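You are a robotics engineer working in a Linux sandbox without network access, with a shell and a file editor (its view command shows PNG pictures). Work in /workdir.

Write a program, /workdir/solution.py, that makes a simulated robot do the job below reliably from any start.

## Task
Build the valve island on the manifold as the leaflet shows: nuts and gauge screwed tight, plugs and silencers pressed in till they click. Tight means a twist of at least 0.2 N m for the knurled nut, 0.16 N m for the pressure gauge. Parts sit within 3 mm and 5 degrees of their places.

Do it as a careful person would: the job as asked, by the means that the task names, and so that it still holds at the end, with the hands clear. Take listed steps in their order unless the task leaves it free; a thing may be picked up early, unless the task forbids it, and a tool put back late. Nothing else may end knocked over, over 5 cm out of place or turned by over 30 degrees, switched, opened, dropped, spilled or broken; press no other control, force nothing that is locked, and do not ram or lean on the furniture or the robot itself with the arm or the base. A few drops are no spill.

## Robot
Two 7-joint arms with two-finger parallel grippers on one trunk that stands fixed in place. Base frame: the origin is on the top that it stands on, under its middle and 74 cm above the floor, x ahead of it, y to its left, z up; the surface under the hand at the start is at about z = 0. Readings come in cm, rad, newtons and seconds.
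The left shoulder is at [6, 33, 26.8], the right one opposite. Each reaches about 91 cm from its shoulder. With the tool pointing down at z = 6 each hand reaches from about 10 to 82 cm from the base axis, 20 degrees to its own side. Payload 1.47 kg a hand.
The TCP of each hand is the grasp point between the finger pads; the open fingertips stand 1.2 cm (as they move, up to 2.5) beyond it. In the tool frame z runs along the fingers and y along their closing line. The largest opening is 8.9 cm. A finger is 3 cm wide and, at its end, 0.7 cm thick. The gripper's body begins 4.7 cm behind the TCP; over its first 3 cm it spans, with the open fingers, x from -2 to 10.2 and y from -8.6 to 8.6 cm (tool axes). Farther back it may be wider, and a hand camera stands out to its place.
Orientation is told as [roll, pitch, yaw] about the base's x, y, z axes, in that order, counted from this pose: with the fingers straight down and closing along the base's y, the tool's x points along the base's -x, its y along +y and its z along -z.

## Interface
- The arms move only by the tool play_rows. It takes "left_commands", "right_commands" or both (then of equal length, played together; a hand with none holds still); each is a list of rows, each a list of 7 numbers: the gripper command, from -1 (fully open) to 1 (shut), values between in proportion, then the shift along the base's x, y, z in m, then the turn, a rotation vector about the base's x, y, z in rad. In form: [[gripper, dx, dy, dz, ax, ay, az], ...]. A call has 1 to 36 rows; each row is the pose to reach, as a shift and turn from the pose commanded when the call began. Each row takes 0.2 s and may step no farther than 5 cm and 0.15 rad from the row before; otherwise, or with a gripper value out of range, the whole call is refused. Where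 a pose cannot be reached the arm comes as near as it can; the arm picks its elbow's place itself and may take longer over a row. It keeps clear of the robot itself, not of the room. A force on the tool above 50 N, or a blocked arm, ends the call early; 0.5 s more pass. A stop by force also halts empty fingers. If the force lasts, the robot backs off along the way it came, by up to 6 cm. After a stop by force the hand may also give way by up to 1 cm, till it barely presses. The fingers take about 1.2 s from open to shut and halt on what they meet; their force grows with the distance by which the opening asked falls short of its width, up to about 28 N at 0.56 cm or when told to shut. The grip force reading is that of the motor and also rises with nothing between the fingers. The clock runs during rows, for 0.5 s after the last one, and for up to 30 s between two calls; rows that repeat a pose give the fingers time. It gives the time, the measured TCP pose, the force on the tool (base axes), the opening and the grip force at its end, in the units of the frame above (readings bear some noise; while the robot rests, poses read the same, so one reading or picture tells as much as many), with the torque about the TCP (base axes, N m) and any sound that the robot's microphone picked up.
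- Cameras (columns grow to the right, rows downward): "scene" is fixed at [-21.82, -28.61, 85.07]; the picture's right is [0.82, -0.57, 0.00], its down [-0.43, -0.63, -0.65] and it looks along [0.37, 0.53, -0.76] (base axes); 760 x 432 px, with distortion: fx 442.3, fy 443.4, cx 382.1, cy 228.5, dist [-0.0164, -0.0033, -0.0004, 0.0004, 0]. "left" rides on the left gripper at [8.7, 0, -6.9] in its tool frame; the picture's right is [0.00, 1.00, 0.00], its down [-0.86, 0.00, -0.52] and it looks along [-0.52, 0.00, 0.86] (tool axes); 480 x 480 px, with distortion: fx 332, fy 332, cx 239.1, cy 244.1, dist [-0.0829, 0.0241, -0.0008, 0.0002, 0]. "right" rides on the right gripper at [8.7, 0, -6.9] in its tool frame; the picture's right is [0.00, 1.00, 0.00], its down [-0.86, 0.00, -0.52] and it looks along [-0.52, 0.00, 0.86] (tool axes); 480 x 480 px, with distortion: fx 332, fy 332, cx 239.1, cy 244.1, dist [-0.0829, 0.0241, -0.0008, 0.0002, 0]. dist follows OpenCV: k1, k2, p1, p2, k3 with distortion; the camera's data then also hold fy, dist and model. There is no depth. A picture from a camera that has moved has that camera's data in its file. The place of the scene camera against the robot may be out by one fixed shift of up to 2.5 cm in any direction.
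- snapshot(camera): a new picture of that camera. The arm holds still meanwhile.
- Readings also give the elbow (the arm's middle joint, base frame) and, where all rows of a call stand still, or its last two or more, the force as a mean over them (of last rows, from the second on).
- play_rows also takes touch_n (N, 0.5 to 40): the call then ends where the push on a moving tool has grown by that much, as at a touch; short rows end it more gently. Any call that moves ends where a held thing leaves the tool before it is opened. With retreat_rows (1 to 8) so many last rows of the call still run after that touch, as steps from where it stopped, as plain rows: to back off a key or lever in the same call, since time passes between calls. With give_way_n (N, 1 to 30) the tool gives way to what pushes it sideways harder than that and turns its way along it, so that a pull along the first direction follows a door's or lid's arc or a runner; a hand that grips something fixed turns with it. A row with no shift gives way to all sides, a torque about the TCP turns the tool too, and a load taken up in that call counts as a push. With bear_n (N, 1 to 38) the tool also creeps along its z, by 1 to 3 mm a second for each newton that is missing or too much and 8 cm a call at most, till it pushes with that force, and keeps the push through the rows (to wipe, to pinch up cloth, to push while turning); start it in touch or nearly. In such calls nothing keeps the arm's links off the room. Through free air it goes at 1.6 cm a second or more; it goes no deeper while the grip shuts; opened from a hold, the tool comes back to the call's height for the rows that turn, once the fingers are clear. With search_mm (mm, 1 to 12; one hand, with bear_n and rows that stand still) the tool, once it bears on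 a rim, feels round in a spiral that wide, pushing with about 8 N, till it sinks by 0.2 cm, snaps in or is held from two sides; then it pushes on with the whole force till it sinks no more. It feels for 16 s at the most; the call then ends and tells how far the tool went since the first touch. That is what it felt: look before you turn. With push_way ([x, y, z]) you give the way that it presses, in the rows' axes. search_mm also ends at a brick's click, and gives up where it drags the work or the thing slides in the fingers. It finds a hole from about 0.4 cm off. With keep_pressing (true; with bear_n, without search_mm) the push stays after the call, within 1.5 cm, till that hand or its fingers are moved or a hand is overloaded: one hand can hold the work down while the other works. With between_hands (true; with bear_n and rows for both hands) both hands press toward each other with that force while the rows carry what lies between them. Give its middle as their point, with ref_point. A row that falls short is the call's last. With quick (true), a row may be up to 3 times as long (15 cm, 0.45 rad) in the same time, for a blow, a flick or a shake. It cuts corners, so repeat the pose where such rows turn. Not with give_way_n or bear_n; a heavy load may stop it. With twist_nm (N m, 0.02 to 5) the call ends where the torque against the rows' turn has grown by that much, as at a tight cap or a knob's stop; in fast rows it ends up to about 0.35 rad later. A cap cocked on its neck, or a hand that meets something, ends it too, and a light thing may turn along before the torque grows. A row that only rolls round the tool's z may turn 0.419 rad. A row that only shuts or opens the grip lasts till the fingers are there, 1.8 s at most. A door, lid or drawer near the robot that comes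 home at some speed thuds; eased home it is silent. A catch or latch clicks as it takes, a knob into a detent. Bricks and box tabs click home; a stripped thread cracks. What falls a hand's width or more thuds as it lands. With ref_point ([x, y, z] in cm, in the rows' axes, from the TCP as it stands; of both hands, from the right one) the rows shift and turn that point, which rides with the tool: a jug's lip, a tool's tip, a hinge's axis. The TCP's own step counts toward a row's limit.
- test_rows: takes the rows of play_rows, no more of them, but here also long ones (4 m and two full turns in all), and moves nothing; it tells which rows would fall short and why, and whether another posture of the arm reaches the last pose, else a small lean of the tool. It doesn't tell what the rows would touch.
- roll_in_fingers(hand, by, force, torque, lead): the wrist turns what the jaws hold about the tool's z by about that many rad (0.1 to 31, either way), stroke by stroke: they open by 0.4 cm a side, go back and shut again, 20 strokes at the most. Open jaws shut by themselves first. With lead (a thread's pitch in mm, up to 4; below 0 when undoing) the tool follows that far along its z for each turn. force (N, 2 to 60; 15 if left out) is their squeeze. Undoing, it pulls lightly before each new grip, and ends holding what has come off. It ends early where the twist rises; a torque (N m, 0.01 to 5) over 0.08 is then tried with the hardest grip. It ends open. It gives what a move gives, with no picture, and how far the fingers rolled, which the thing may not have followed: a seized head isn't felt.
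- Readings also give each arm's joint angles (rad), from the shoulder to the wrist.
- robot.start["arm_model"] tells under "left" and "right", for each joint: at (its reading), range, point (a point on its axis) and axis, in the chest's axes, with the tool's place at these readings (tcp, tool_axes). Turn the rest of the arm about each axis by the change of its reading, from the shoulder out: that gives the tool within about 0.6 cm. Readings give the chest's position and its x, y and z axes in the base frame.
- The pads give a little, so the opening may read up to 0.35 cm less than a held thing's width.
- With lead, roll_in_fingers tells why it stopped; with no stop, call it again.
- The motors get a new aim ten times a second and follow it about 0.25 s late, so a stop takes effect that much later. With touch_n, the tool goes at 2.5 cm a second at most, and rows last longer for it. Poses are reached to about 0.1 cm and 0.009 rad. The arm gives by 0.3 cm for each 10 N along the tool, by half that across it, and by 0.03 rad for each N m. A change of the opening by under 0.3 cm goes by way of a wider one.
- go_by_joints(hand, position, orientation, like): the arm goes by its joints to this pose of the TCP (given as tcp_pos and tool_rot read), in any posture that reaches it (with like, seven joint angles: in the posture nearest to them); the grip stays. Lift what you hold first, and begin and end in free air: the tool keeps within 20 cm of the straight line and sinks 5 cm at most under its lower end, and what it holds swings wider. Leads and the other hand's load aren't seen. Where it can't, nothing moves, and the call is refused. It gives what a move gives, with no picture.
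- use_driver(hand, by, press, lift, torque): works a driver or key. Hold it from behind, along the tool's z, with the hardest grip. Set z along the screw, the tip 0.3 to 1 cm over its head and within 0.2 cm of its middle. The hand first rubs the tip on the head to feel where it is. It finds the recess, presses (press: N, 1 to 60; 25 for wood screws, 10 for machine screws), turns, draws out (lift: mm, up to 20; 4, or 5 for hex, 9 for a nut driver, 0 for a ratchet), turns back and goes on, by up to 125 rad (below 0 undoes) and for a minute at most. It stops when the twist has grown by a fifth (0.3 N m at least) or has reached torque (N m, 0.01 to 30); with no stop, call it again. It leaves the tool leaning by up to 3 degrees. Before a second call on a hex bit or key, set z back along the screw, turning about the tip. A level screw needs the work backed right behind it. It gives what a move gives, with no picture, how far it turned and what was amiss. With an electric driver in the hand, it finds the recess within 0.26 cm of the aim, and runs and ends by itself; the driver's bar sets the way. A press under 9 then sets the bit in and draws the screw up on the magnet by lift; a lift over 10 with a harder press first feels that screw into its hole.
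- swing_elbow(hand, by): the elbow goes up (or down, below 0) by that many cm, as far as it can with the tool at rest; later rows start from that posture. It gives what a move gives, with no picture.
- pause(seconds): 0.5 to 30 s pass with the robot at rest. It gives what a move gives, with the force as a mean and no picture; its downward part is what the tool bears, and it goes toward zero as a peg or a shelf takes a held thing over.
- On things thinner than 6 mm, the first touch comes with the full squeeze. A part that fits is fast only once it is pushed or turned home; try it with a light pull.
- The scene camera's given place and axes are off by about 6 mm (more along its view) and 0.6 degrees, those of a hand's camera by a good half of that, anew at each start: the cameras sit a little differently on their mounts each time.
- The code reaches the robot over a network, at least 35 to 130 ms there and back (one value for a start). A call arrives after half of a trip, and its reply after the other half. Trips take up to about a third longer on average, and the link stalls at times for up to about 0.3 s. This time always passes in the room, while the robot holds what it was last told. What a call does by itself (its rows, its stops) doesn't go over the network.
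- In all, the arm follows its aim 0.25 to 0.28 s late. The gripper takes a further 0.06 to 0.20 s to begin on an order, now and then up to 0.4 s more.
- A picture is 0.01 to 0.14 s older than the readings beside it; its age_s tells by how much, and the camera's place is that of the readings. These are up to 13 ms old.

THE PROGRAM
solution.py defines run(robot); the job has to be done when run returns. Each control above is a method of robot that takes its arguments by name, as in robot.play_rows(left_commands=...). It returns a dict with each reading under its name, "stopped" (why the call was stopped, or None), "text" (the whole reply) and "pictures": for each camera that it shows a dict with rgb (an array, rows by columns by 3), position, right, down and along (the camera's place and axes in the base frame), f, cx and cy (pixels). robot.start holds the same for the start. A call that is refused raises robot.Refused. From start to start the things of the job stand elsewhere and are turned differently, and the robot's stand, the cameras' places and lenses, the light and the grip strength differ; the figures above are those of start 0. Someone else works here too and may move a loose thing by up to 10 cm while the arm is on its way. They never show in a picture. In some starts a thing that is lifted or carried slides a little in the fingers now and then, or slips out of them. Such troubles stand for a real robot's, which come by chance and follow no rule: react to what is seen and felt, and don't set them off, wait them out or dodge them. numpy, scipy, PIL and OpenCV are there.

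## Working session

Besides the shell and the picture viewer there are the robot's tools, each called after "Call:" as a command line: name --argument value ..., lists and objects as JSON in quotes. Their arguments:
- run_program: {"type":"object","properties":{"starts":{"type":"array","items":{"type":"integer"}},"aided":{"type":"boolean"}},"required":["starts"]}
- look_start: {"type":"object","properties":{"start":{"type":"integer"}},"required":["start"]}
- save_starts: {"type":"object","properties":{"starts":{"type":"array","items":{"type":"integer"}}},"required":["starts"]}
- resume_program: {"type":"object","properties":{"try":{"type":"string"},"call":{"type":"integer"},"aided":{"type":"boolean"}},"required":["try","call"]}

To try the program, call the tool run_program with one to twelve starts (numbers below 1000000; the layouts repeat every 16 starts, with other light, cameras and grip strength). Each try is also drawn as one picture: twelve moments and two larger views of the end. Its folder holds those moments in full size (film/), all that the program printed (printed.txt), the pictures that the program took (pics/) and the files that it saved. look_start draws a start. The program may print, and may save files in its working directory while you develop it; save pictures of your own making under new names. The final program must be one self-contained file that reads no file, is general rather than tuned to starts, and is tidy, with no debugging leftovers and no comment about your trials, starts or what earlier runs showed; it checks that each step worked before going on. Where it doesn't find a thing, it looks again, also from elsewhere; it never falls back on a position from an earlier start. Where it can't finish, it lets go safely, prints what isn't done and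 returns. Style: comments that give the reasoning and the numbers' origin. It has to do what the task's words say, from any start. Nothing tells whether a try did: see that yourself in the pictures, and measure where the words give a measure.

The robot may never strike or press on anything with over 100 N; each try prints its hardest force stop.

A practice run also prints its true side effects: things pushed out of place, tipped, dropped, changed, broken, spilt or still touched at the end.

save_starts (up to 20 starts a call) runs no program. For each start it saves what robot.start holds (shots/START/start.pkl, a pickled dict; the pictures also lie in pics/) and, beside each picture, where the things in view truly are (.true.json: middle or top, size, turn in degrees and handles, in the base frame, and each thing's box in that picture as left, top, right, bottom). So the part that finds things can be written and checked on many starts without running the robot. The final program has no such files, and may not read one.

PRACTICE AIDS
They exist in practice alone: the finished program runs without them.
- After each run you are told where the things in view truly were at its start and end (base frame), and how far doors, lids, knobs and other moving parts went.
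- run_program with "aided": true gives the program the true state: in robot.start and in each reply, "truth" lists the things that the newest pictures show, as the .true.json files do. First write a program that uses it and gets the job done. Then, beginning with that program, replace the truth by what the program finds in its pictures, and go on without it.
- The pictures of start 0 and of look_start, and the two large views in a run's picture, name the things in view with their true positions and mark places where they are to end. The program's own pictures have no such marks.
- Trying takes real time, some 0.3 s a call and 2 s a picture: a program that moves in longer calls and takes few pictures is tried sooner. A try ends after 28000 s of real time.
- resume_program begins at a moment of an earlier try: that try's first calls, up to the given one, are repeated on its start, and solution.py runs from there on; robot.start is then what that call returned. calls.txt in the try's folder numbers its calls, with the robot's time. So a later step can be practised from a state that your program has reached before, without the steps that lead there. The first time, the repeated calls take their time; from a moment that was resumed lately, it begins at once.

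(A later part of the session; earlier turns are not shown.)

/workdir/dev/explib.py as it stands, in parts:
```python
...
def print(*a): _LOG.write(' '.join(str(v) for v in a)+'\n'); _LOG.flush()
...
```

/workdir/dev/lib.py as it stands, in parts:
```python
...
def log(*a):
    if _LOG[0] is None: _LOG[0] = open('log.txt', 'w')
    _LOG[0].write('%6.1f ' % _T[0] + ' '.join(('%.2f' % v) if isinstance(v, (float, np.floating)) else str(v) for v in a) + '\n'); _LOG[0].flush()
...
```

```bash
cd /workdir; ls; ls runs 2>/dev/null | tail; cat /tmp/x1.py; python /tmp/x1.py 020 | head -120
```

```text
dev
pics
runs
shots
solution.py
start0
020_start46
020_start47
020_start48
020_start49
020_start50
020_start51
020_start52
020_start53
020_start54
020_start55
import glob,re,sys
for f in sorted(glob.glob('/workdir/runs/%s_start*/log.txt'%sys.argv[1])):
    L=open(f).read().split('\n'); s=f.split('start')[1][:-8]
    last_hold=[];hs=[];grip=''
    for l in L:
        if ' gripped ' in l: grip=l; last_hold=[]; hs=[]
        if '  hold ' in l or 'SLIP' in l: last_hold.append(l); hs=[]
        if '  height ' in l: hs.append(l.split()[2])
        if 'TROUBLE' in l and ('no way in' in l or 'sticks' in l):
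            print(s,l[:80]); print('     ',re.sub(r' +',' ',grip)[:170])
            for h in last_hold: print('     ',re.sub(r' +',' ',h)[:170])
            print('      ',' '.join(hs))
44  197.0 TROUBLE the blue valve of station 1 finds no way in
       109.0 gripped blue valve support 0.65 [-0.06 0.03 0.01] [ 0. -0.01 0. ] TRUTH off [ 0.05 0.05 -0.1 ] dyaw -0.2 tilt 0.2/0
       116.3 hold blue valve support 0.70 TRUTH off [-0.08 0.01 -0.14] dyaw -0.3 tilt 0.3/0
       7.00 7.08 6.95 6.95 7.09 7.03 7.03 7.07 7.07 7.07 7.09 7.09 7.08 7.12 7.06 7.09 7.08
44  410.7 TROUBLE the gold valve of station 3 finds no way in
       324.5 gripped gold valve support 0.74 [-0.11 0.03 0.05] [-0. -0.01 -0. ] TRUTH off [ 0.03 0.05 -0.1 ] dyaw 0.0 tilt 0.0/0
       329.7 hold gold valve support 0.70 TRUTH off [ 0.04 0.02 -0.08] dyaw -0.0 tilt 0.2/0
       6.90 7.00 6.36 7.05 6.98 6.87 7.12 6.96 7.10 7.11 7.09 7.08 7.10 7.06 7.10 7.08 7.08 7.08
44 1089.5 TROUBLE the nut of station 3 finds no way in
      1004.1 gripped nut support 0.60 [-0.02 0.02 0.01] [-0. 0. -0.] TRUTH off [ 0.06 -0.06 0. ] dyaw 112.5 tilt 0.1/0
      1008.9 hold nut support 0.66 TRUTH off [ 0.02 0.05 -0.01] dyaw 112.6 tilt 0.2/0
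       1.24 1.32 1.30 1.32 1.30 1.30 1.32 1.31 1.30 1.31 1.30 1.31 1.31 1.31 1.19 1.19 1.18
44 1500.0 TROUBLE the plug of station 2 finds no way in
      1410.2 gripped plug support 0.55 [ 0.02 0.03 -0.04] [0. 0. 0.] TRUTH off [ 0.02 0.03 -0.01] dyaw 0.4 tilt 0.1/0
      1416.0 hold plug support 0.54 TRUTH off [-0.03 0.04 0.03] dyaw 0.2 tilt 0.3/1
       0.67 0.69 0.80 0.78 0.62 0.67 0.76 0.81 0.79 0.79 0.77 0.80 0.71 0.79 0.79 0.80 0.79
44 1663.8 TROUBLE the plug of station 3 finds no way in
      1569.7 gripped plug support 0.54 [-0.02 0.04 -0.06] [-0. -0. 0.01] TRUTH off [-0.05 -0.02 -0.02] dyaw 0.2 tilt 0.1/0
      1575.2 hold plug support 0.67 TRUTH off [ 0.05 -0.02 -0.01] dyaw 0.0 tilt 0.2/0
       0.64 0.60 0.71 0.69 0.76 0.60 0.77 0.75 0.77 0.77 0.76 0.76 0.76 0.76 0.76 0.76 0.77
44 1780.3 TROUBLE the plug of station 3 finds no way in
      1688.5 gripped plug support 0.55 [-0.02 -0.01 -0.04] [ 0. 0. -0.] TRUTH off [-0.01 0.03 -0.01] dyaw 0.5 tilt 0.3/0
      1692.7 hold plug support 0.57 TRUTH off [-0.02 -0.04 -0.04] dyaw -0.1 tilt 0.2/1
       0.63 0.63 0.77 0.76 0.62 0.66 0.77 0.77 0.77 0.78 0.77 0.75 0.78 0.76 0.74 0.78 0.78
45  404.9 TROUBLE the coil of station 2 finds no way in
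       310.8 gripped coil support 0.80 [ 0.02 0.04 -0.04] [-0. 0. -0.] TRUTH off [ 0.04 -0.06 -0.02] dyaw 0.6 tilt 0.0/0
       315.5 hold coil support 0.71 TRUTH off [ 0.03 0.02 -0.01] dyaw 0.4 tilt 0.3/0
       3.93 4.04 4.07 4.00 3.94 4.01 4.10 4.10 4.09 4.11 4.08 4.10 4.10 4.10 4.11 4.09 4.11
46  266.0 TROUBLE the gold valve of station 2 finds no way in
       179.5 gripped gold valve support 0.76 [ 0.05 -0.01 -0.03] [-0. 0.01 0. ] TRUTH off [-0.03 0.03 -0.1 ] dyaw -0.2 tilt 0.1/0
       184.0 hold gold valve support 0.79 TRUTH off [-0.04 -0.01 -0.1 ] dyaw 0.0 tilt 0.1/0
       6.98 6.88 7.11 7.11 6.97 7.10 7.05 7.08 7.09 7.08 7.10 7.08 7.11 7.08 7.06 7.06 7.11
46  535.3 TROUBLE the coil of station 1 finds no way in
       448.2 gripped coil support 0.80 [ 0.04 0.01 -0. ] [-0. 0. 0.] TRUTH off [-0.05 -0.01 -0.03] dyaw 0.3 tilt 0.1/0
       452.6 hold coil support 0.75 TRUTH off [-0.06 0.03 -0.08] dyaw 0.1 tilt 0.3/0
       3.93 3.88 4.10 4.09 3.91 4.10 4.10 4.07 4.10 4.10 3.86 4.10 4.11 4.11 4.12 4.10 4.10
46  642.1 TROUBLE the coil of station 1 finds no way in
       557.1 gripped coil support 0.83 [-0.01 0.02 0.03] [-0. -0. -0.] TRUTH off [-0.08 -0.02 -0.02] dyaw 0.0 tilt 0.0/0
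       561.6 hold coil support 0.84 TRUTH off [-0.06 -0.04 -0.05] dyaw 0.0 tilt 0.3/0
       3.95 3.82 4.10 4.12 3.99 4.11 3.94 4.05 4.11 4.11 4.10 4.11 4.08 4.11 4.11 4.12 4.11
46 1307.9 TROUBLE the coil of station 4 finds no way in
      1209.9 gripped coil support 0.68 [-0.1 0.02 0.04] [ 0. -0. -0.] TRUTH off [ 0.05 0.02 -0.01] dyaw 0.1 tilt 90.0/90
      1221.7 hold coil support 0.61 TRUTH off [-0.03 0.04 0.01] dyaw -171.7 tilt 0.0/90
       4.13 4.12 4.12 4.12 4.12 4.12 4.13 4.13 4.12 4.12 4.12 4.11 4.12 4.12 4.12 4.12 4.11
46 1641.2 TROUBLE the nut of station 1 finds no way in
      1559.4 gripped nut support 0.66 [ 0.03 0.01 -0. ] [-0. -0.01 -0. ] TRUTH off [-0.04 0.12 0. ] dyaw 112.2 tilt 0.1/0
      1564.4 hold nut support 0.23 TRUTH off [ 0.03 -0.04 -0.21] dyaw 112.6 tilt 0.2/0
      1564.4 SLIP merit 0.56 [-0.27 0.11 0. ] [0. 0.01 0. ] TRUTH off [-0.23 0.07 -0.21] dyaw 112.6 tilt 0.6/0
      1564.4 hold nut support 0.77 TRUTH off [-0.23 0.07 -0.21] dyaw 112.6 tilt 0.6/0
       1.08 0.97 1.05 1.07 1.06 1.07 1.04 1.00 1.07 1.06 1.06 1.08 1.06 1.05 1.06 1.07 1.07
47 1676.3 TROUBLE the plug of station 3 finds no way in
      1575.0 gripped plug support 0.48 [-0.07 -0.04 -0.03] [-0. -0.01 -0. ] TRUTH off [ 0.01 0.03 -0.02] dyaw -0.4 tilt 0.2/0
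      1580.8 hold plug support 0.60 TRUTH off [-0.03 0.01 -0.01] dyaw -0.0 tilt 0.2/0
       0.61 0.59 0.72 0.63 0.62 0.61 0.75 0.75 0.76 0.75 0.78 0.76 0.76 0.76 0.75 0.75 0.75
47 1810.4 TROUBLE the plug of station 3 finds no way in
      1702.7 gripped plug support 0.48 [-0.01 -0. 0. ] [-0. -0. 0.01] TRUTH off [-0.02 0.01 -0.01] dyaw 0.2 tilt 0.0/0
      1708.2 hold plug support 0.65 TRUTH off [-0.06 0.03 -0.03] dyaw -0.3 tilt 0.2/0
       0.62 0.67 0.80 0.69 0.70 0.67 0.67 0.79 0.79 0.78 0.79 0.78 0.79 0.77 0.80 0.79 0.78
49 1106.1 TROUBLE the nut of station 4 finds no way in
      1023.7 gripped nut support 0.64 [ 0.03 -0.01 0. ] [ 0. -0.01 0. ] TRUTH off [ 0.01 -0.01 0. ] dyaw -72.9 tilt 0.1/0
      1028.8 hold nut support 0.81 TRUTH off [ 0.03 0.07 -0.03] dyaw -73.6 tilt 0.1/0
       1.24 1.26 1.31 1.29 1.27 1.31 1.28 1.30 1.30 1.30 1.32 1.30 1.29 1.29 1.32 1.30 1.29
49 1356.2 TROUBLE the plug of station 1 finds no way in
      1263.6 gripped plug support 0.57 [-0.01 -0. 0.02] [ 0. -0.01 0.02] TRUTH off [-0.08 0.02 -0.01] dyaw 0.7 tilt 0.0/0
      1269.2 hold plug support 0.68 TRUTH off [-0.12 0.02 -0.02] dyaw -0.1 tilt 0.0/0
       0.61 0.65 0.76 0.74 0.58 0.62 0.70 0.76 0.77 0.77 0.75 0.77 0.78 0.75 0.78 0.78 0.76
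49 1607.4 TROUBLE the plug of station 2 finds no way in
      1481.3 gripped plug support 0.51 [ 0.01 0.01 -0.08] [-0. -0.01 -0.01] TRUTH off [ 0. 0. -0.02] dyaw -0.5 tilt 0.1/0
      1487.7 hold plug support 0.64 TRUTH off [-0.04 -0.03 -0.05] dyaw 0.3 tilt 0.2/0
       0.58 0.64 0.72 0.71 0.59 0.63 0.76 0.75 0.74 0.75 0.74 0.76 0.76 0.77 0.75 0.77 0.76
49 1940.3 TROUBLE the gauge finds no way in
      1849.6 gripped gauge support 0.65 [-0.05 -0.01 0.02] [-0. -0. 0.] 
      1854.9 hold gauge support 0.70 
       0.92 0.90 1.08 1.03 0.95 1.09 1.00 1.10 1.11 1.10 1.08 1.08 1.08 1.10 1.10 1.09 1.08
51  227.8 TROUBLE the blue valve of station 1 finds no way in
       140.5 gripped blue valve support 0.65 [-0.07 0.01 0.03] [-0. -0.01 0. ] TRUTH off [ 0.03 0.01 -0.1 ] dyaw -0.2 tilt 0.0/0
       144.7 hold blue valve support 0.69 TRUTH off [ 0.13 -0.05 -0.05] dyaw -0.0 tilt 0.0/0
       6.72 6.98 7.03 7.02 7.00 7.03 7.01 7.10 7.11 7.09 7.07 7.11 7.09 7.10 7.08 7.10 7.10
51  369.9 TROUBLE the gold valve of station 3 sticks 4.3 cm above its place
       320.7 gripped gold valve support 0.87 [0.01 0. 0.03] [-0. 0. -0.] TRUTH off [ 0.01 -0.04 -0.1 ] dyaw -0.5 tilt 0.0/0
       325.8 hold gold valve support 0.77 TRUTH off [-0.01 -0.05 -0.06] dyaw 0.2 tilt 0.2/0
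       5.53 5.49 5.43 5.39 5.29 5.32 4.56 4.60 4.54 4.47 4.30 4.27
51  621.3 TROUBLE the coil of station 2 finds no way in
       541.1 gripped coil support 0.87 [-0.04 0.01 -0.01] [ 0. -0. -0.] TRUTH off [-0.04 -0.03 -0.03] dyaw -0.1 tilt 0.2/0
       545.7 hold coil support 0.82 TRUTH off [-0.07 -0.03 0.01] dyaw -0.1 tilt 0.1/0
       3.86 3.99 4.04 3.95 3.95 4.04 4.04 4.08 4.09 4.07 4.09 4.07 4.09 4.07 4.09 4.09 4.09
52  497.5 TROUBLE the coil of station 3 finds no way in
       401.1 gripped coil support 0.78 [ 0.03 0. -0.05] [ 0. 0. -0.] TRUTH off [ 0. 0.05 -0.02] dyaw -0.3 tilt 0.3/0
       405.6 hold coil support 0.79 TRUTH off [-0.04 -0.04 -0.05] dyaw -0.4 tilt 0.3/1
       3.90 4.00 4.07 3.81 3.93 4.08 3.97 4.08 4.10 4.09 4.11 4.09 4.08 4.09 4.08 4.07 4.08
52 1119.1 TROUBLE the nut of station 4 finds no way in
      1034.1 gripped nut support 0.57 [ 0.02 -0.01 -0.07] [-0. -0.02 -0. ] TRUTH off [-0. 0. 0.] dyaw 96.4 tilt 0.2/0
      1038.0 hold nut support 0.59 TRUTH off [ 0.01 0. -0.02] dyaw 96.2 tilt 0.1/0
       1.24 1.29 1.29 1.27 1.27 1.27 1.29 1.29 1.26 1.28 1.29 1.26 1.30 1.26 1.28 1.27 1.29
53  283.3 TROUBLE the gold valve of station 3 finds no way in
       201.6 gripped gold valve support 0.78 [ 0.04 -0. 0. ] [0. 0.01 0. ] TRUTH off [-0.07 0.02 -0.1 ] dyaw 0.2 tilt 0.0/0
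       207.7 hold gold valve support 0.67 TRUTH off [-0.11 -0.02 -0.08] dyaw -0.2 tilt 0.3/0
       7.02 6.75 7.13 7.10 7.07 7.12 6.96 7.07 7.11 7.10 7.08 7.10 7.08 7.09 7.11 7.07 7.07
53  725.4 TROUBLE the nut of station 2 finds no way in
       644.2 gripped nut support 0.67 [ 0.02 -0.01 0.04] [-0. 0.01 0. ] TRUTH off [-0.01 0.1 0. ] dyaw 66.6 tilt 0.1/0
       648.8 hold nut support 0.70 TRUTH off [0.04 0. 0.02] dyaw 66.8 tilt 0.3/0
       1.29 1.27 1.34 1.32 1.32 1.33 1.34 1.32 1.34 1.34 1.33 1.34 1.30 1.34 1.34 1.32 1.33
54  291.9 TROUBLE the gold valve of station 3 finds no way in
       199.8 gripped gold valve support 0.64 [-0. -0.01 0.03] [-0. 0. 0.] TRUTH off [ 0.01 -0.06 -0.1 ] dyaw -0.1 tilt 0.1/0
       205.4 hold gold valve support 0.75 TRUTH off [ 0.04 -0.03 0.01] dyaw 0.1 tilt 0.2/0
       6.93 7.11 7.02 7.05 7.03 7.07 6.97 7.07 7.03 7.04 7.04 7.01 6.98 7.00 6.97 6.99 6.96
54  497.1 TROUBLE the blue valve of station 4 finds no way in
       393.9 gripped blue valve support 0.66 [-0.02 -0. 0.02] [-0. 0. -0.01] TRUTH off [ 0.01 0.01 -0.1 ] dyaw -0.1 tilt 0.2/0
       399.8 hold blue valve support 0.74 TRUTH off [ 0.06 -0. -0.04] dyaw -0.3 tilt 0.3/0
       6.94 7.08 7.07 6.68 7.03 6.95 6.81 7.07 7.09 7.08 7.10 7.09 7.10 7.08 7.09 7.07 7.07
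54  704.5 TROUBLE the coil of station 2 finds no way in
       616.5 gripped coil support 0.79 [-0.03 0.03 0. ] [ 0. -0.01 -0. ] TRUTH off [ 0. -0.02 -0.03] dyaw -0.3 tilt 0.0/0
       621.2 hold coil support 0.81 TRUTH off [-0.04 -0.07 -0.1 ] dyaw -0.1 tilt 0.1/0
       3.89 3.90 3.97 4.10 4.10 4.09 3.98 4.11 4.10 4.12 4.08 4.09 4.07 4.03 4.08 4.07 4.07
54  803.2 TROUBLE the coil of station 3 sticks 1.9 cm above its place
       757.1 gripped coil support 0.84 [ 0.01 0.04 -0.05] [-0. 0. -0.] TRUTH off [ 0. -0.01 -0.02] dyaw -0.3 tilt 0.2/0
       762.3 hold coil support 0.76 TRUTH off [-0.07 0.05 -0.04] dyaw -0.0 tilt 0.2/0
       2.77 2.22 2.19 2.13 2.01 1.95 1.94 1.95 1.94 1.95 1.92 1.94
55 1464.7 TROUBLE the plug of station 4 finds no way in
      1324.7 gripped plug support 0.56 [-0.08 0.01 0.06] [ 0. 0. -0.] TRUTH off [ 0.02 -0.01 -0.07] dyaw -89.4 tilt 90.0/90
```

```bash
cd /workdir; awk '$1>=116 && $1<=136' runs/020_start44/log.txt | cut -c1-230; echo; awk '$1>=325 && $1<=371' runs/020_start51/log.txt | cut -c1-230
```

```text
 116.3      r go dq 0.03 [25.0, -2.59, 17.65] err [ 0.04  0.   -0.04] F [-0.3, 0.1, -1.5] Tz 0.00 op 2.58 27.60 q3,7 -0.03 -2.12  
 116.3    picture 16 right hold
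 116.3    hold blue valve support 0.70 TRUTH off [-0.08  0.01 -0.14] dyaw -0.3 tilt 0.3/0
 119.0      r rows9 {'touch_n': 6} [24.95, -2.73, 13.38] err [ 0.01 -0.14 -0.01] F [0.3, -0.2, -1.0] Tz -0.01 op 2.58 28.00 q3,7 -0.03 -2.13  
 120.0      r rows2  [24.9, -2.55, 13.43] err [-0.04 -0.06  0.03] F [0.6, 0.6, -0.3] Tz -0.02 op 2.58 28.00 q3,7 -0.03 -2.12  
 121.0      r rows2  [24.91, -2.54, 13.4] err [-0.06 -0.01  0.03] F [-0.3, -0.1, -1.5] Tz 0.01 op 2.58 27.20 q3,7 -0.03 -2.12  
 122.0      r rows2  [24.99, -2.54, 13.33] err [-0.01  0.03 -0.03] F [-0.2, -0.8, -1.7] Tz -0.04 op 2.58 27.50 q3,7 -0.03 -2.13  
 123.8      r rows17 {'touch_n': 4} [24.99, -2.56, 12.99] err [-0.01  0.01  0.  ] F [0.1, 1.0, -1.6] Tz -0.01 op 2.58 28.10 q3,7 -0.03 -2.13 stopped in row 7 (right hand): the force on the tool changed by as much as was asked; the
 123.8       height 7.00 
 124.6      r rows1  [25.07, -2.57, 13.33] err [ 0.07 -0.   -0.06] F [-0.1, 0.3, -0.4] Tz 0.01 op 2.58 27.70 q3,7 -0.03 -2.13  
 125.4      r rows1 {'touch_n': 6} [25.16, -2.57, 13.34] err [ 0.02  0.02 -0.05] F [-0.2, 0.1, -1.3] Tz -0.02 op 2.58 27.70 q3,7 -0.03 -2.13  
 127.1      r rows17 {'touch_n': 4} [25.22, -2.57, 13.07] err [0.08 0.02 0.  ] F [-0.3, 0.6, -0.3] Tz 0.03 op 2.58 27.40 q3,7 -0.03 -2.13 stopped in row 6 (right hand): the force on the tool changed by as much as was asked; the co
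 127.1       height 7.08 
 127.9      r rows1  [25.17, -2.62, 13.44] err [ 0.03 -0.03 -0.03] F [0.2, -0.1, -0.9] Tz -0.03 op 2.58 27.90 q3,7 -0.03 -2.13  
 128.7      r rows1 {'touch_n': 6} [24.72, -2.58, 13.47] err [-0.02  0.01 -0.  ] F [-0.9, 0.1, -1.7] Tz 0.01 op 2.58 27.50 q3,7 -0.02 -2.12  
 130.8      r rows18 {'touch_n': 4} [24.8, -2.55, 12.93] err [0.06 0.04 0.  ] F [-0.4, 0.4, -1.3] Tz 0.01 op 2.58 27.70 q3,7 -0.02 -2.12 stopped in row 8 (right hand): the force on the tool changed by as much as was asked; the com
 130.8       height 6.95 
 131.6      r rows1  [24.78, -2.58, 13.52] err [0.04 0.01 0.05] F [-0.1, 0.5, -2.0] Tz 0.02 op 2.58 27.70 q3,7 -0.02 -2.13  
 132.4      r rows1 {'touch_n': 6} [24.79, -2.72, 13.54] err [-0.06  0.05  0.07] F [0.7, 0.3, -1.6] Tz -0.01 op 2.58 27.60 q3,7 -0.02 -2.13  
 133.4      r rows2  [24.94, -2.79, 13.45] err [0.05 0.01 0.03] F [-0.4, -0.3, -1.1] Tz -0.03 op 2.58 27.60 q3,7 -0.03 -2.13  
 134.4      r rows2  [24.83, -2.83, 13.48] err [ 0.01 -0.04  0.04] F [-0.4, 0.0, -1.4] Tz -0.02 op 2.58 27.20 q3,7 -0.03 -2.13  
 135.4      r rows2  [24.81, -2.83, 13.43] err [-0.02 -0.09 -0.01] F [0.0, -0.2, -1.9] Tz -0.03 op 2.58 27.50 q3,7 -0.02 -2.11  

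 325.8      l go dq 0.01 [31.0, 21.15, 17.72] err [ 0.01 -0.05  0.04] F [0.6, -0.3, -2.1] Tz 0.05 op 2.62 27.70 q3,7 0.01 0.44  
 325.8    picture 28 left hold
 325.8    hold gold valve support 0.77 TRUTH off [-0.01 -0.05 -0.06] dyaw 0.2 tilt 0.2/0
 328.4      l rows9 {'touch_n': 6} [31.05, 21.19, 13.42] err [ 0.07 -0.01  0.04] F [0.2, -0.8, -1.8] Tz -0.01 op 2.62 28.30 q3,7 0.01 0.43  
 329.4      l rows2  [30.94, 21.14, 13.37] err [ 0.02 -0.07  0.02] F [0.3, 0.5, -1.2] Tz -0.01 op 2.62 28.10 q3,7 0.01 0.44  
 330.4      l rows2  [30.98, 21.29, 13.43] err [0.03 0.04 0.07] F [-0.6, -0.3, -1.2] Tz -0.01 op 2.62 28.40 q3,7 0.01 0.43  
 331.4      l rows2  [30.87, 21.21, 13.36] err [-0.07  0.03  0.04] F [-0.2, 0.1, -1.9] Tz 0.02 op 2.62 27.60 q3,7 0.01 0.43  
 335.7      l rows17 {'touch_n': 4} [30.98, 21.15, 11.51] err [ 0.04 -0.03  0.  ] F [-1.3, 1.6, -0.5] Tz 0.03 op 2.62 28.00 q3,7 0.02 0.43 stopped in row 17 (left hand): the force on the tool changed by as much as was asked; the c
 335.7       height 5.53 
 336.9      l rows10 {'touch_n': 14} [30.97, 21.14, 11.47] err [ 0.03 -0.04  0.  ] F [0.3, -0.4, -1.1] Tz 0.02 op 2.62 27.30 q3,7 0.02 0.44 stopped in row 3 (left hand): the force on the tool changed by as much as was asked; the c
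 336.9       height 5.49 
 337.7      l rows1  [30.98, 21.15, 11.52] err [0.01 0.01 0.05] F [-0.2, 0.0, -1.8] Tz -0.01 op 2.62 28.10 q3,7 0.01 0.43  
 338.9      l rows10 {'touch_n': 14} [30.98, 21.15, 11.41] err [0.01 0.01 0.  ] F [-0.3, 0.6, 0.0] Tz 0.03 op 2.62 27.50 q3,7 0.02 0.44 stopped in row 3 (left hand): the force on the tool changed by as much as was asked; the comma
 338.9       height 5.43 
 339.7      l rows1  [30.98, 21.15, 11.41] err [0. 0. 0.] F [-0.3, 0.9, -0.6] Tz 0.01 op 2.62 28.40 q3,7 0.02 0.44  
 340.8      l rows9 {'touch_n': 14} [30.97, 21.15, 11.37] err [-0.01  0.    0.  ] F [-0.3, -0.8, -1.9] Tz -0.03 op 2.62 27.80 q3,7 0.02 0.43 stopped in row 3 (left hand): the force on the tool changed by as much as was asked; the 
 340.8       height 5.39 
 341.7      l rows1  [30.99, 21.15, 11.39] err [0.02 0.   0.02] F [-1.1, -0.3, -2.0] Tz 0.01 op 2.62 27.70 q3,7 0.02 0.44  
 342.8      l rows9 {'touch_n': 14} [30.95, 21.15, 11.27] err [-0.02  0.    0.  ] F [0.9, 0.7, -1.8] Tz 0.05 op 2.62 27.80 q3,7 0.02 0.43 stopped in row 3 (left hand): the force on the tool changed by as much as was asked; the com
 342.8       height 5.29 
 343.6      l rows1  [30.97, 21.16, 11.37] err [0.02 0.01 0.1 ] F [0.4, -0.9, -0.9] Tz 0.01 op 2.62 28.20 q3,7 0.02 0.43  
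 345.2      l rows36 {'touch_n': 10} [30.97, 21.16, 11.3] err [0.02 0.01 0.  ] F [-0.1, -0.3, -1.4] Tz -0.03 op 2.62 27.80 q3,7 0.02 0.43 stopped in row 4 (left hand): the force on the tool changed by as much as was asked; the com
 345.2       height 5.32 
 346.1      l rows1  [30.96, 21.17, 11.32] err [-0.01  0.01  0.02] F [-0.6, 0.1, -1.6] Tz -0.01 op 2.62 28.00 q3,7 0.02 0.43  
 348.5      l rows36 {'touch_n': 10} [31.0, 21.18, 10.54] err [0.03 0.02 0.  ] F [2.8, -0.9, -3.1] Tz 0.01 op 2.62 28.00 q3,7 0.02 0.43 stopped in row 9 (left hand): the force on the tool changed by as much as was asked; the comma
 348.5       height 4.56 
 349.3      l rows1  [31.0, 21.18, 10.54] err [0. 0. 0.] F [1.9, -0.7, -3.1] Tz -0.02 op 2.62 27.60 q3,7 0.02 0.43  
 350.4      l rows2  [30.99, 21.14, 10.61] err [-0.01  0.02 -0.13] F [2.0, -0.2, -5.7] Tz 0.00 op 2.62 27.60 q3,7 0.02 0.45  
 351.9      l rows35 {'touch_n': 10} [30.99, 21.14, 10.58] err [-0.01  0.02  0.  ] F [1.0, -0.6, -2.7] Tz 0.04 op 2.62 28.20 q3,7 0.03 0.45 stopped in row 5 (left hand): the force on the tool changed by as much as was asked; the c
 351.9       height 4.60 
 352.8      l rows1  [30.99, 21.14, 10.58] err [0. 0. 0.] F [2.5, -0.1, -3.2] Tz -0.01 op 2.62 27.90 q3,7 0.03 0.45  
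 353.8      l rows2  [30.99, 21.26, 10.9] err [ 0.   -0.    0.12] F [2.6, -0.3, -3.6] Tz 0.01 op 2.62 27.70 q3,7 0.01 0.40  
 355.7      l rows36 {'touch_n': 10} [31.0, 21.27, 10.52] err [0.01 0.01 0.  ] F [1.9, -0.1, -3.4] Tz -0.04 op 2.62 27.40 q3,7 0.01 0.40 stopped in row 6 (left hand): the force on the tool changed by as much as was asked; the comm
 355.7       height 4.54 
 356.6      l rows1  [31.01, 21.28, 10.53] err [0.01 0.01 0.01] F [-0.5, -2.4, -5.0] Tz -0.07 op 2.62 28.20 q3,7 0.01 0.40  
 357.6      l rows2  [30.99, 21.11, 10.75] err [-0.01  0.02  0.03] F [-1.0, 0.1, -1.7] Tz 0.02 op 2.62 27.70 q3,7 0.03 0.46  
 359.6      l rows36 {'touch_n': 10} [31.0, 21.1, 10.45] err [-0.    0.01  0.  ] F [1.6, -0.3, -3.3] Tz -0.04 op 2.62 27.90 q3,7 0.03 0.46 stopped in row 7 (left hand): the force on the tool changed by as much as was asked; the co
 359.6       height 4.47 
 360.4      l rows1  [31.0, 21.1, 10.45] err [0. 0. 0.] F [1.6, -0.2, -2.8] Tz 0.01 op 2.62 27.30 q3,7 0.03 0.46  
 361.4      l rows2  [31.0, 21.33, 10.68] err [-0.   -0.01  0.03] F [0.5, -1.8, -2.2] Tz 0.00 op 2.62 28.10 q3,7 0.01 0.38  
 363.4      l rows35 {'touch_n': 10} [31.0, 21.35, 10.28] err [-0.    0.01  0.  ] F [1.1, -1.2, -2.1] Tz -0.01 op 2.62 27.70 q3,7 0.01 0.37 stopped in row 7 (left hand): the force on the tool changed by as much as was asked; the c
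 363.4       height 4.30 
 364.2      l rows1  [31.0, 21.36, 10.28] err [0.   0.01 0.  ] F [0.8, -0.2, -1.7] Tz -0.02 op 2.62 28.50 q3,7 0.01 0.37  
 365.2      l rows2  [30.98, 21.22, 10.42] err [-0.02 -0.01 -0.06] F [2.0, -1.1, -2.2] Tz -0.04 op 2.62 28.40 q3,7 0.02 0.42  
 366.9      l rows33 {'touch_n': 10} [30.99, 21.21, 10.25] err [-0.01 -0.02  0.  ] F [2.3, -0.6, -4.3] Tz -0.05 op 2.62 27.80 q3,7 0.03 0.43 stopped in row 5 (left hand): the force on the tool changed by as much as was asked; the 
 366.9       height 4.27 
 367.7      l rows1  [31.0, 21.22, 10.26] err [0.01 0.01 0.01] F [-0.9, -2.6, -2.8] Tz -0.07 op 2.62 27.20 q3,7 0.02 0.42  
 368.9      l rows3  [31.09, 21.3, 13.7] err [0.1  0.09 0.02] F [0.1, -0.7, -1.8] Tz -0.02 op 2.62 27.70 q3,7 0.03 0.42  
 369.9      l rows2  [30.94, 21.15, 17.85] err [-0.05 -0.05  0.17] F [0.6, -0.3, -1.2] Tz 0.02 op 2.62 27.90 q3,7 0.03 0.42  
 369.9 TROUBLE the gold valve of station 3 sticks 4.3 cm above its place
 369.9    plan gold valve [18.71 58.89  1.7 ] tilt 0 sharp 17 RESTAGE left cost 9.4 w2.6 0.4 at [18.   66.21  3.18] lean 0 open 3.4 q [-1.23 -0.2   0.    2.62  0.    0.73  0.34]
```

```bash
cd /workdir; awk '$1>=1416 && $1<=1445' runs/020_start44/log.txt | cut -c1-200; echo; grep -n "SEAT plug of station 1" runs/020_start44/log.txt;  awk '$1>=1340 && $1<=1400' runs/020_start44/log.txt | cut -c1-200 | tail -32
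```

```text
1416.0      r go dq 0.01 [23.8, -8.16, 17.19] err [-0.    0.04  0.05] F [-0.2, 0.6, -0.2] Tz -0.02 op 2.19 28.30 q3,7 0.61 0.62  
1416.0    picture 88 right hold
1416.0    hold plug support 0.54 TRUTH off [-0.03  0.04  0.03] dyaw 0.2 tilt 0.3/1
1418.9      r rows9 {'touch_n': 6} [23.79, -8.3, 12.83] err [-0.02 -0.1  -0.01] F [-0.3, -0.5, -0.3] Tz 0.00 op 2.19 28.20 q3,7 0.66 0.63  
1419.9      r rows2  [23.81, -8.13, 12.84] err [-0.02 -0.01 -0.01] F [-0.2, -0.5, -0.3] Tz 0.00 op 2.19 27.80 q3,7 0.66 0.63  
1420.9      r rows2  [23.81, -8.27, 12.81] err [-0.02 -0.1  -0.04] F [0.1, 0.0, -0.1] Tz 0.02 op 2.19 27.80 q3,7 0.67 0.63  
1421.9      r rows2  [23.8, -8.15, 12.83] err [-0.03 -0.04 -0.04] F [-0.4, -0.5, -0.8] Tz 0.01 op 2.19 27.50 q3,7 0.66 0.63  
1424.3      r rows9 {'touch_n': 8} [23.8, -8.1, 12.33] err [-0.03  0.01  0.  ] F [-0.2, -0.8, 1.1] Tz 0.00 op 2.19 28.00 q3,7 0.67 0.63 stopped in row 9 (right hand): the force on the tool changed by 
1424.3       height 0.67 
1425.1      r rows1  [23.8, -8.12, 12.84] err [-0.03 -0.01  0.  ] F [0.1, -0.9, 0.0] Tz -0.01 op 2.19 28.10 q3,7 0.66 0.63  
1425.9      r rows1 {'touch_n': 6} [23.63, -8.28, 12.83] err [ 0.02 -0.08 -0.01] F [-0.3, 0.6, -0.5] Tz -0.02 op 2.19 27.40 q3,7 0.66 0.63  
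1426.9      r rows2  [23.61, -8.18, 12.8] err [ 0.01 -0.05 -0.05] F [0.8, -1.1, -0.5] Tz 0.03 op 2.19 28.20 q3,7 0.67 0.63  
1429.3      r rows9 {'touch_n': 8} [23.73, -8.14, 12.35] err [ 0.13 -0.01  0.  ] F [3.2, 0.0, 1.2] Tz 0.01 op 2.19 27.90 q3,7 0.68 0.64 stopped in row 9 (right hand): the force on the tool changed by 
1429.3       height 0.69 
1430.1      r rows1  [23.51, -8.17, 12.79] err [-0.09 -0.04 -0.05] F [0.6, 0.2, -0.8] Tz 0.02 op 2.19 27.40 q3,7 0.67 0.63  
1430.9      r rows1 {'touch_n': 6} [24.0, -8.14, 12.81] err [-0.01  0.06 -0.03] F [-0.3, 0.0, -0.3] Tz 0.00 op 2.19 28.50 q3,7 0.66 0.63  
1433.1      r rows9 {'touch_n': 8} [24.14, -8.18, 12.46] err [0.13 0.02 0.  ] F [0.6, 0.0, 1.1] Tz 0.01 op 2.19 28.40 q3,7 0.67 0.63 stopped in row 8 (right hand): the force on the tool changed by as 
1433.1       height 0.80 
1433.9      r rows1  [24.01, -8.22, 12.81] err [-0.   -0.02 -0.05] F [-0.3, -0.6, 0.3] Tz 0.01 op 2.19 27.80 q3,7 0.66 0.62  
1434.7      r rows1 {'touch_n': 6} [23.88, -8.0, 12.81] err [-0.03  0.02 -0.05] F [0.7, -0.7, 0.0] Tz -0.05 op 2.19 27.70 q3,7 0.67 0.63  
1436.8      r rows9 {'touch_n': 8} [23.98, -7.99, 12.44] err [0.07 0.03 0.  ] F [-0.2, -0.4, 0.4] Tz 0.00 op 2.19 28.20 q3,7 0.67 0.64 stopped in row 8 (right hand): the force on the tool changed by a
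1436.8       height 0.78 
1437.5      r rows1  [23.88, -7.91, 12.87] err [-0.03  0.11  0.01] F [0.5, -0.1, -0.5] Tz -0.01 op 2.19 27.70 q3,7 0.67 0.64  
1438.3      r rows1 {'touch_n': 6} [23.78, -8.29, 12.82] err [ 0.07  0.08 -0.04] F [0.1, -0.5, -0.3] Tz 0.00 op 2.19 28.30 q3,7 0.66 0.63  
1439.3      r rows2  [23.69, -8.32, 12.83] err [ 0.03  0.11 -0.06] F [0.0, -0.3, -0.7] Tz -0.01 op 2.19 28.40 q3,7 0.66 0.63  
1441.9      r rows9 {'touch_n': 8} [23.77, -8.27, 12.28] err [0.11 0.16 0.  ] F [1.4, 2.5, -1.1] Tz 0.00 op 2.19 27.80 q3,7 0.67 0.63 stopped in row 9 (right hand): the force on the tool changed by as
1441.9       height 0.62 
1442.7      r rows1  [23.59, -8.45, 12.87] err [-0.07 -0.02  0.01] F [0.1, 0.1, -0.2] Tz -0.01 op 2.19 28.20 q3,7 0.65 0.63  
1443.5      r rows1 {'touch_n': 6} [23.86, -8.39, 12.86] err [-0.05 -0.02 -0.  ] F [1.0, -0.4, -0.5] Tz 0.00 op 2.19 27.90 q3,7 0.65 0.62  

1116:1366.6 SEAT plug of station 1
1366.6    SEATED nut of station 4 support 0.78 [-0.08 -0.01 -0.11] [-0.    0.01  0.  ] TRUTH off [ 0.02  0.01 -0.  ] dyaw -23.9 tilt 0.0/0
1366.6 SEAT plug of station 1
1366.6    plan plug [ 37.74 -58.12   1.59] tilt 0 sharp 20 direct right cost 2.4 w2.2 0.3 at [ 38.13 -58.49   3.8 ] lean 0 open 3.4 q [-0.67 -0.03  0.    2.42  0.    0.76  0.08] | 1.5 at [23.8  -2.6  
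1369.6      r go dq 0.05 [38.21, -58.42, 11.98] err [ 0.08  0.07 -0.02] F [0.3, -0.4, 0.0] Tz 0.01 op 3.46 0.00 q3,7 -0.05 0.07  
1369.6    picture 82 right hover
1369.6    seen True sharp 17 TRUTH off [ 0.01  0.01 -0.01] dyaw -0.0 tilt 0.0/0
1369.6    plan plug [ 37.71 -58.09   1.59] tilt 0 sharp 17 direct right cost 2.3 w2.2 0.0 at [ 38.1  -58.46   3.8 ] lean 0 open 3.4 q [-0.67 -0.04  0.    2.42  0.    0.76  0.08] | 1.7 at [23.8  -2.6  
1372.8      r rows1  [38.18, -58.39, 12.02] err [0.08 0.07 0.02] F [-0.4, 0.1, -0.2] Tz 0.00 op 3.46 0.10 q3,7 -0.05 0.08  
1376.1      r rows14 {'touch_n': 6} [38.11, -58.46, 4.99] err [ 0.01 -0.   -0.01] F [-0.8, 0.0, 0.5] Tz -0.01 op 3.46 0.10 q3,7 -0.05 0.07  
1377.7      r rows5 {'touch_n': 6} [38.0, -58.52, 3.73] err [-0.1  -0.06 -0.07] F [-0.6, -0.5, -0.3] Tz -0.05 op 3.46 0.10 q3,7 -0.05 0.06  
1378.7      r rows2  [38.14, -58.49, 3.85] err [-0.04 -0.08  0.01] F [0.1, 0.2, 0.3] Tz 0.01 op 3.46 0.10 q3,7 -0.05 0.06  
1380.3      r rows2  [38.14, -58.48, 3.84] err [-0.04 -0.07 -0.  ] F [-0.6, -0.5, 0.4] Tz -0.02 op 2.19 27.50 q3,7 -0.06 0.07  
1380.3    picture 83 right grip
1380.3    gripped plug support 0.55 [ 0.01 -0.01 -0.03] [ 0.    0.02 -0.  ] TRUTH off [ 0.02  0.01 -0.02] dyaw -0.2 tilt 0.1/0
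1381.4      r rows2  [38.12, -58.44, 4.97] err [-0.06 -0.03 -0.03] F [0.4, 0.1, -1.2] Tz 0.01 op 2.19 27.90 q3,7 -0.06 0.07  
1382.6      r rows3  [38.16, -58.3, 12.02] err [0.06 0.16 0.02] F [-0.5, 0.3, -0.1] Tz -0.03 op 2.19 28.10 q3,7 -0.07 0.09  
1382.6    plan plug [ 37.71 -58.09   1.59] tilt 0 sharp 17 direct right cost 1.6 w2.2 1.6 at [23.84 -2.6  11.66] lean 0 open 3.0 q [ 0.42 -0.4   0.6   2.54  0.26  0.95  0.83]
1385.4      r go dq 0.00 [23.89, -2.66, 17.16] err [ 0.08 -0.06  0.02] F [-0.4, -0.2, -0.3] Tz 0.00 op 2.19 27.80 q3,7 0.60 0.83  
1385.4    picture 84 right hold
1385.4    hold plug support 0.58 TRUTH off [-0.09 -0.07  0.01] dyaw -0.1 tilt 0.2/0
1389.0      r rows9 {'touch_n': 6} [23.86, -2.57, 12.81] err [ 0.02  0.03 -0.03] F [-0.4, 0.7, -0.8] Tz -0.03 op 2.19 28.20 q3,7 0.65 0.86  
1391.7      r rows9 {'touch_n': 8} [23.82, -2.53, 12.11] err [-0.02  0.07  0.  ] F [-0.4, 2.7, -2.4] Tz -0.01 op 2.19 28.10 q3,7 0.65 0.86 stopped in row 9 (right hand): the force on the tool changed 
1391.7       height 0.45 
1394.1      r rows9 {'touch_n': 15} [23.82, -2.47, 11.63] err [-0.02  0.13  0.57] F [-4.4, -2.0, 10.4] Tz -0.04 op 2.19 27.70 q3,7 0.66 0.87  ['heard: snap']
1394.1       height -0.03 clicked
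1395.9      r rows2  [23.81, -2.47, 11.63] err [-0.03  0.13  0.57] F [0.1, -0.4, 0.3] Tz -0.02 op 2.99 0.00 q3,7 0.66 0.87  
1396.9      r rows2  [23.85, -2.67, 13.3] err [ 0.01 -0.07  0.16] F [-0.3, -1.0, 0.3] Tz -0.02 op 2.99 0.00 q3,7 0.64 0.85  
1397.9      r rows2  [23.76, -2.67, 17.22] err [-0.05 -0.07  0.08] F [1.0, 0.8, -0.9] Tz -0.03 op 2.99 0.00 q3,7 0.60 0.83  
1397.9    picture 85 right seated
1397.9    SEATED plug of station 1 support 0.88 [-0.12  0.08 -0.01] [-0.    0.04 -0.01] TRUTH off [ 0.06 -0.1   0.  ] dyaw 0.1 tilt 0.0/0
1397.9 SEAT plug of station 2
1397.9    plan plug [ 34.32 -26.5    1.59] tilt 0 sharp 17 direct right cost 2.9 w2.2 0.7 at [ 34.52 -26.     4.03] lean 0 open 3.4 q [ 0.24 -0.45  0.    2.8   0.    0.79 -0.95] | 1.3 at [23.8  -8.2  
```

```bash
cd /workdir; sed -n 40,75p runs/020_start44/calls.txt | cut -c1-200; awk '$1>=325 && $1<=336' runs/020_start51/log.txt | head -2 | cut -c1-100; grep -n "32[5-9]\.\|33[0-7]\." runs/020_start51/calls.txt | cut -c1-160
```

```text
40 97.6 s snapshot
41 99.5 s play_rows
42 102.9 s play_rows
43 104.5 s play_rows
44 105.5 s play_rows
45 106.5 s play_rows
46 107.4 s play_rows
47 109.0 s play_rows
48 109.1 s snapshot
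49 110.1 s play_rows
50 111.3 s play_rows
51 116.3 s go_by_joints
52 116.4 s snapshot
53 119.0 s play_rows
54 120.0 s play_rows
55 121.0 s play_rows
56 122.0 s play_rows
57 123.8 s play_rows
58 124.6 s play_rows
59 125.4 s play_rows
60 127.1 s play_rows
61 127.9 s play_rows
62 128.7 s play_rows
63 130.8 s play_rows
64 131.6 s play_rows
65 132.4 s play_rows
66 133.4 s play_rows
67 134.4 s play_rows
68 135.4 s play_rows
69 137.6 s play_rows
70 138.4 s play_rows
71 139.2 s play_rows
72 140.2 s play_rows
73 142.1 s play_rows
74 142.9 s play_rows
75 143.7 s play_rows
 325.8      l go dq 0.01 [31.0, 21.15, 17.72] err [ 0.01 -0.05  0.04] F [0.6, -0.3, -2.1] Tz 0.05 op
 325.8    picture 28 left hold
183:183 325.8 s go_by_joints
184:184 325.9 s snapshot
185:185 328.4 s play_rows
186:186 329.4 s play_rows
187:187 330.4 s play_rows
188:188 331.4 s play_rows
189:189 335.7 s play_rows
190:190 336.9 s play_rows
191:191 337.7 s play_rows
```

```bash
cd /workdir; python - <<'E'
import glob,re,collections
import numpy as np
# per insertion: kind, number of taps before entry, first tap height
for f in sorted(glob.glob('runs/020_start*/log.txt')):
    L=open(f).read().split('\n'); out=[]; cur=None
    for l in L:
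        if '  hold ' in l:
            cur=[l.split('hold ')[1].split(' support')[0],[]]; out.append(cur)
        if '  height ' in l and cur: cur[1].append(float(l.split()[2]))
    print(f.split('/')[1])
    print('   '+' | '.join('%s %s'%(k[:2],' '.join('%.2f'%h for h in hs[:9])) for k,hs in out if hs)[:1500])
E
```

```text
020_start44
   bl 7.00 7.08 6.95 6.95 7.09 7.03 7.03 7.07 7.07 | bl 6.14 0.98 0.01 | go 5.19 1.10 0.08 | go 6.90 7.00 6.36 7.05 6.98 6.87 7.12 6.96 7.10 | go 6.85 5.83 1.20 0.01 | bl 5.34 0.98 -0.00 | co 3.84 3.91 4.09 4.06 3.94 4.04 2.62 1.06 -0.00 | co 2.38 0.97 0.01 | co 2.50 0.87 0.02 | co 2.43 0.98 0.17 0.14 | nu 0.75 | nu 0.77 | nu 1.24 1.32 1.30 1.32 1.30 1.30 1.32 1.31 1.30 | nu 1.13 0.60 | nu 0.76 | pl 0.45 -0.03 | pl 0.67 0.69 0.80 0.78 0.62 0.67 0.76 0.81 0.79 | pl 0.58 0.57 0.01 | pl 0.64 0.60 0.71 0.69 0.76 0.60 0.77 0.75 0.77 | pl 0.63 0.63 0.77 0.76 0.62 0.66 0.77 0.77 0.77 | pl 0.62 0.62 0.78 0.77 0.58 -0.03 | pl 0.67 0.74 0.81 0.57 0.06 | si 0.23 0.00 | si 0.28 -0.03 | ga 0.87 1.00 1.06 1.03 0.57
020_start45
   bl 5.36 1.10 -0.02 | go 5.27 0.93 -0.00 | go 5.33 0.92 -0.02 | bl 5.61 5.52 5.46 1.11 0.00 | co 2.39 1.05 -0.03 | co 3.93 4.04 4.07 4.00 3.94 4.01 4.10 4.10 4.09 | co 2.40 1.08 0.00 | co 2.56 0.80 -0.00 | co 2.51 1.00 -0.00 | nu 1.10 0.70 | nu 0.79 | nu 0.77 | nu 1.18 1.29 1.29 1.29 1.29 0.76 | pl 0.54 0.15 | pl 0.57 -0.00 | pl 0.59 0.75 0.49 0.15
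020_start46
   bl 6.51 5.73 1.11 -0.00 | go 6.98 6.88 7.11 7.11 6.97 7.10 7.05 7.08 7.09 | go 5.48 0.93 -0.02 | go 5.51 0.94 -0.02 | bl 5.38 1.03 -0.00 | co 3.93 3.88 4.10 4.09 3.91 4.10 4.10 4.07 4.10 | co 3.95 3.82 4.10 4.12 3.99 4.11 3.94 4.05 4.11 | co 2.48 1.03 -0.03 | co 3.94 2.56 0.98 0.02 | co 2.38 1.14 0.03 | co 4.13 4.12 4.12 4.12 4.12 4.12 4.13 4.13 4.12 | co 3.96 2.38 1.25 -0.02 | nu 1.08 0.97 1.05 1.07 1.06 1.07 1.04 1.00 1.07 | nu 0.77 | nu 0.78 | nu 0.77 | nu 0.76 | pl 0.59 0.57 0.57 | pl 0.47 -0.02 | pl 0.60 0.42 -0.04
020_start47
   bl 6.89 7.01 7.13 6.32 1.27 0.03 | go 5.38 1.05 -0.03 | go 6.89 7.12 7.00 5.55 0.93 0.01 | bl 5.39 1.02 0.02 | co 2.48 2.43 1.00 -0.01 | co 2.57 2.52 1.02 -0.01 | co 2.43 1.02 -0.00 | co 2.43 0.95 0.01 | nu 0.75 | nu 0.76 | nu 0.77 | nu 0.77 | pl 0.58 0.43 -0.02 | pl 0.49 -0.01 | pl 0.61 0.59 0.72 0.63 0.62 0.61 0.75 0.75 0.76 | pl 0.62 0.67 0.80 0.69 0.70 0.67 0.67 0.79 0.79 | pl 0.57 -0.02 | pl 0.60 0.49 -0.04 | si 0.31 -0.01 | si 0.11 -0.00 | ga 0.95 0.91 1.11 1.14 0.67
020_start48
   bl 5.46 0.96 -0.00 | go 5.38 0.98 0.01 | go 5.60 1.12 0.12 | bl 5.49 0.93 0.01 | co 2.37 1.02 -0.02 | co 3.87 2.98 1.09 -0.05 | co 3.99 2.72 1.16 -0.02 | co 2.46 0.94 0.01 | nu 0.76 | nu 0.73 | nu 0.78 | nu 0.76 | pl 0.54 0.08 | pl 0.44 -0.06 | pl 0.60 0.75 0.60 0.71 0.69 0.60 0.65 0.76 0.79 | pl 0.67 0.62 0.70 0.79 0.56 -0.02 | si 0.26 -0.03 | si 0.23 0.02 | ga 0.93 0.61
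020_start49
   bl 6.86 7.10 6.92 6.21 1.20 0.00 | go 5.50 0.91 -0.01 | go 5.47 5.34 0.95 -0.06 | bl 5.33 1.07 -0.03 | co 2.40 1.05 -0.01 | co 2.46 0.99 0.02 | co 2.40 1.05 0.02 | co 2.34 1.05 0.04 | nu 0.74 | nu 0.76 | nu 0.76 | nu 1.24 1.26 1.31 1.29 1.27 1.31 1.28 1.30 1.30 | nu 0.77 | pl 0.61 0.65 0.76 0.74 0.58 0.62 0.70 0.76 0.77 | pl 0.64 0.67 0.69 0.78 0.58 0.64 0.75 0.78 0.78 | pl 0.58 0.64 0.72 0.71 0.59 0.63 0.76 0.75 0.74 | pl 0.57 0.24 | pl 0.47 -0.03 | pl 0.70 0.52 0.00 | si 0.17 -0.01 | si 0.21 0.01 | ga 0.92 0.90 1.08 1.03 0.95 1.09 1.00 1.10 1.11 | ga 0.63
020_start50
   
020_start51
   bl 6.72 6.98 7.03 7.02 7.00 7.03 7.01 7.10 7.11 | bl 5.47 0.94 0.00 | go 5.37 0.96 0.00 | go 5.53 5.49 5.43 5.39 5.29 5.32 4.56 4.60 4.54 | go 5.35 0.97 0.01 | bl 5.77 5.69 5.68 3.87 1.26 0.18 0.17 0.17 0.17 | co 2.41 0.99 0.03 | co 3.86 3.99 4.04 3.95 3.95 4.04 4.04 4.08 4.09 | co 2.37 0.96 0.02
020_start52
   bl 5.53 2.67 2.56 1.20 0.95 0.91 1.15 0.70 0.75 | go 6.94 5.52 0.92 -0.00 | go 5.46 0.88 0.01 | bl 5.51 0.87 -0.01 | co 2.50 0.80 -0.00 | co 2.25 1.04 0.04 | co 3.90 4.00 4.07 3.81 3.93 4.08 3.97 4.08 4.10 | co 3.87 2.52 0.87 0.02 | co 2.53 2.41 0.94 0.01 | nu 1.21 0.90 | nu 1.12 0.61 | nu 0.75 | nu 1.24 1.29 1.29 1.27 1.27 1.27 1.29 1.29 1.26 | nu 0.73 | pl 0.63 0.57 -0.01 | pl 0.58 0.62 0.75 0.78 0.62 0.71 0.68 0.76 0.76 | pl 0.74 0.43 -0.03 | pl 0.55 0.02 | si 0.24 -0.02 | si 0.13 0.02 | ga 0.97 0.71
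020_start53
   bl 6.87 6.23 1.12 -0.01 | go 5.37 1.04 0.01 | go 7.02 6.75 7.13 7.10 7.07 7.12 6.96 7.07 7.11 | go 5.41 1.01 -0.01 | bl 5.37 1.00 0.02 | co 2.33 1.06 -0.01 | co 3.98 4.10 2.52 1.01 0.02 | co 2.45 1.07 0.00 | co 2.50 1.09 0.00 | nu 0.79 | nu 1.29 1.27 1.34 1.32 1.32 1.33 1.34 1.32 1.34 | nu 0.74 | nu 0.76 | nu 1.16 0.75 | pl 0.61 0.53 0.01 | pl 0.59 0.53 -0.03 | pl 0.53 0.08 | pl 0.65 0.61 0.78 0.74 0.63 0.69 0.46 -0.00 | si 0.20 0.00 | si 0.18 -0.01 | ga 0.94 0.62
020_start54
   bl 5.43 1.13 -0.01 | go 5.38 1.02 -0.02 | go 6.93 7.11 7.02 7.05 7.03 7.07 6.97 7.07 7.03 | go 5.51 0.78 0.00 | bl 6.94 7.08 7.07 6.68 7.03 6.95 6.81 7.07 7.09 | bl 5.52 0.94 -0.00 | co 2.53 2.49 2.55 0.98 0.01 | co 3.89 3.90 3.97 4.10 4.10 4.09 3.98 4.11 4.10 | co 2.37 0.96 0.00 | co 2.77 2.22 2.19 2.13 2.01 1.95 1.94 1.95 1.94 | co 3.90 3.70 2.94 2.42 1.30 0.00 | co 2.46 0.84 -0.02 | nu 0.78 | nu 0.78 | nu 0.76 | nu 0.77 | pl 0.66 0.53 -0.01 | pl 0.54 -0.03 | pl 0.77 0.68 0.81 0.78 0.57 0.16 | pl 0.50 -0.02 | si 0.19 0.01 | si 0.30 -0.02 | ga 0.64
020_start55
   bl 7.02 6.53 7.10 6.97 5.47 0.89 -0.01 | go 5.50 0.86 -0.02 | go 5.48 0.96 0.03 | bl 5.38 1.12 -0.01 | co 2.50 1.02 0.03 | co 2.53 1.09 0.03 | co 2.35 1.01 -0.01 | co 2.35 1.06 0.01 | nu 0.77 | nu 0.77 | nu 0.79 | nu 0.78 | pl 0.45 0.17 | pl 0.57 -0.03 | pl 0.49 -0.02 | pl 0.67 0.81 0.83 0.76 0.78 0.81 0.78 0.82 0.82 | pl 0.69 0.53 0.11 | si 0.17 -0.03 | si 0.37 -0.01
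```

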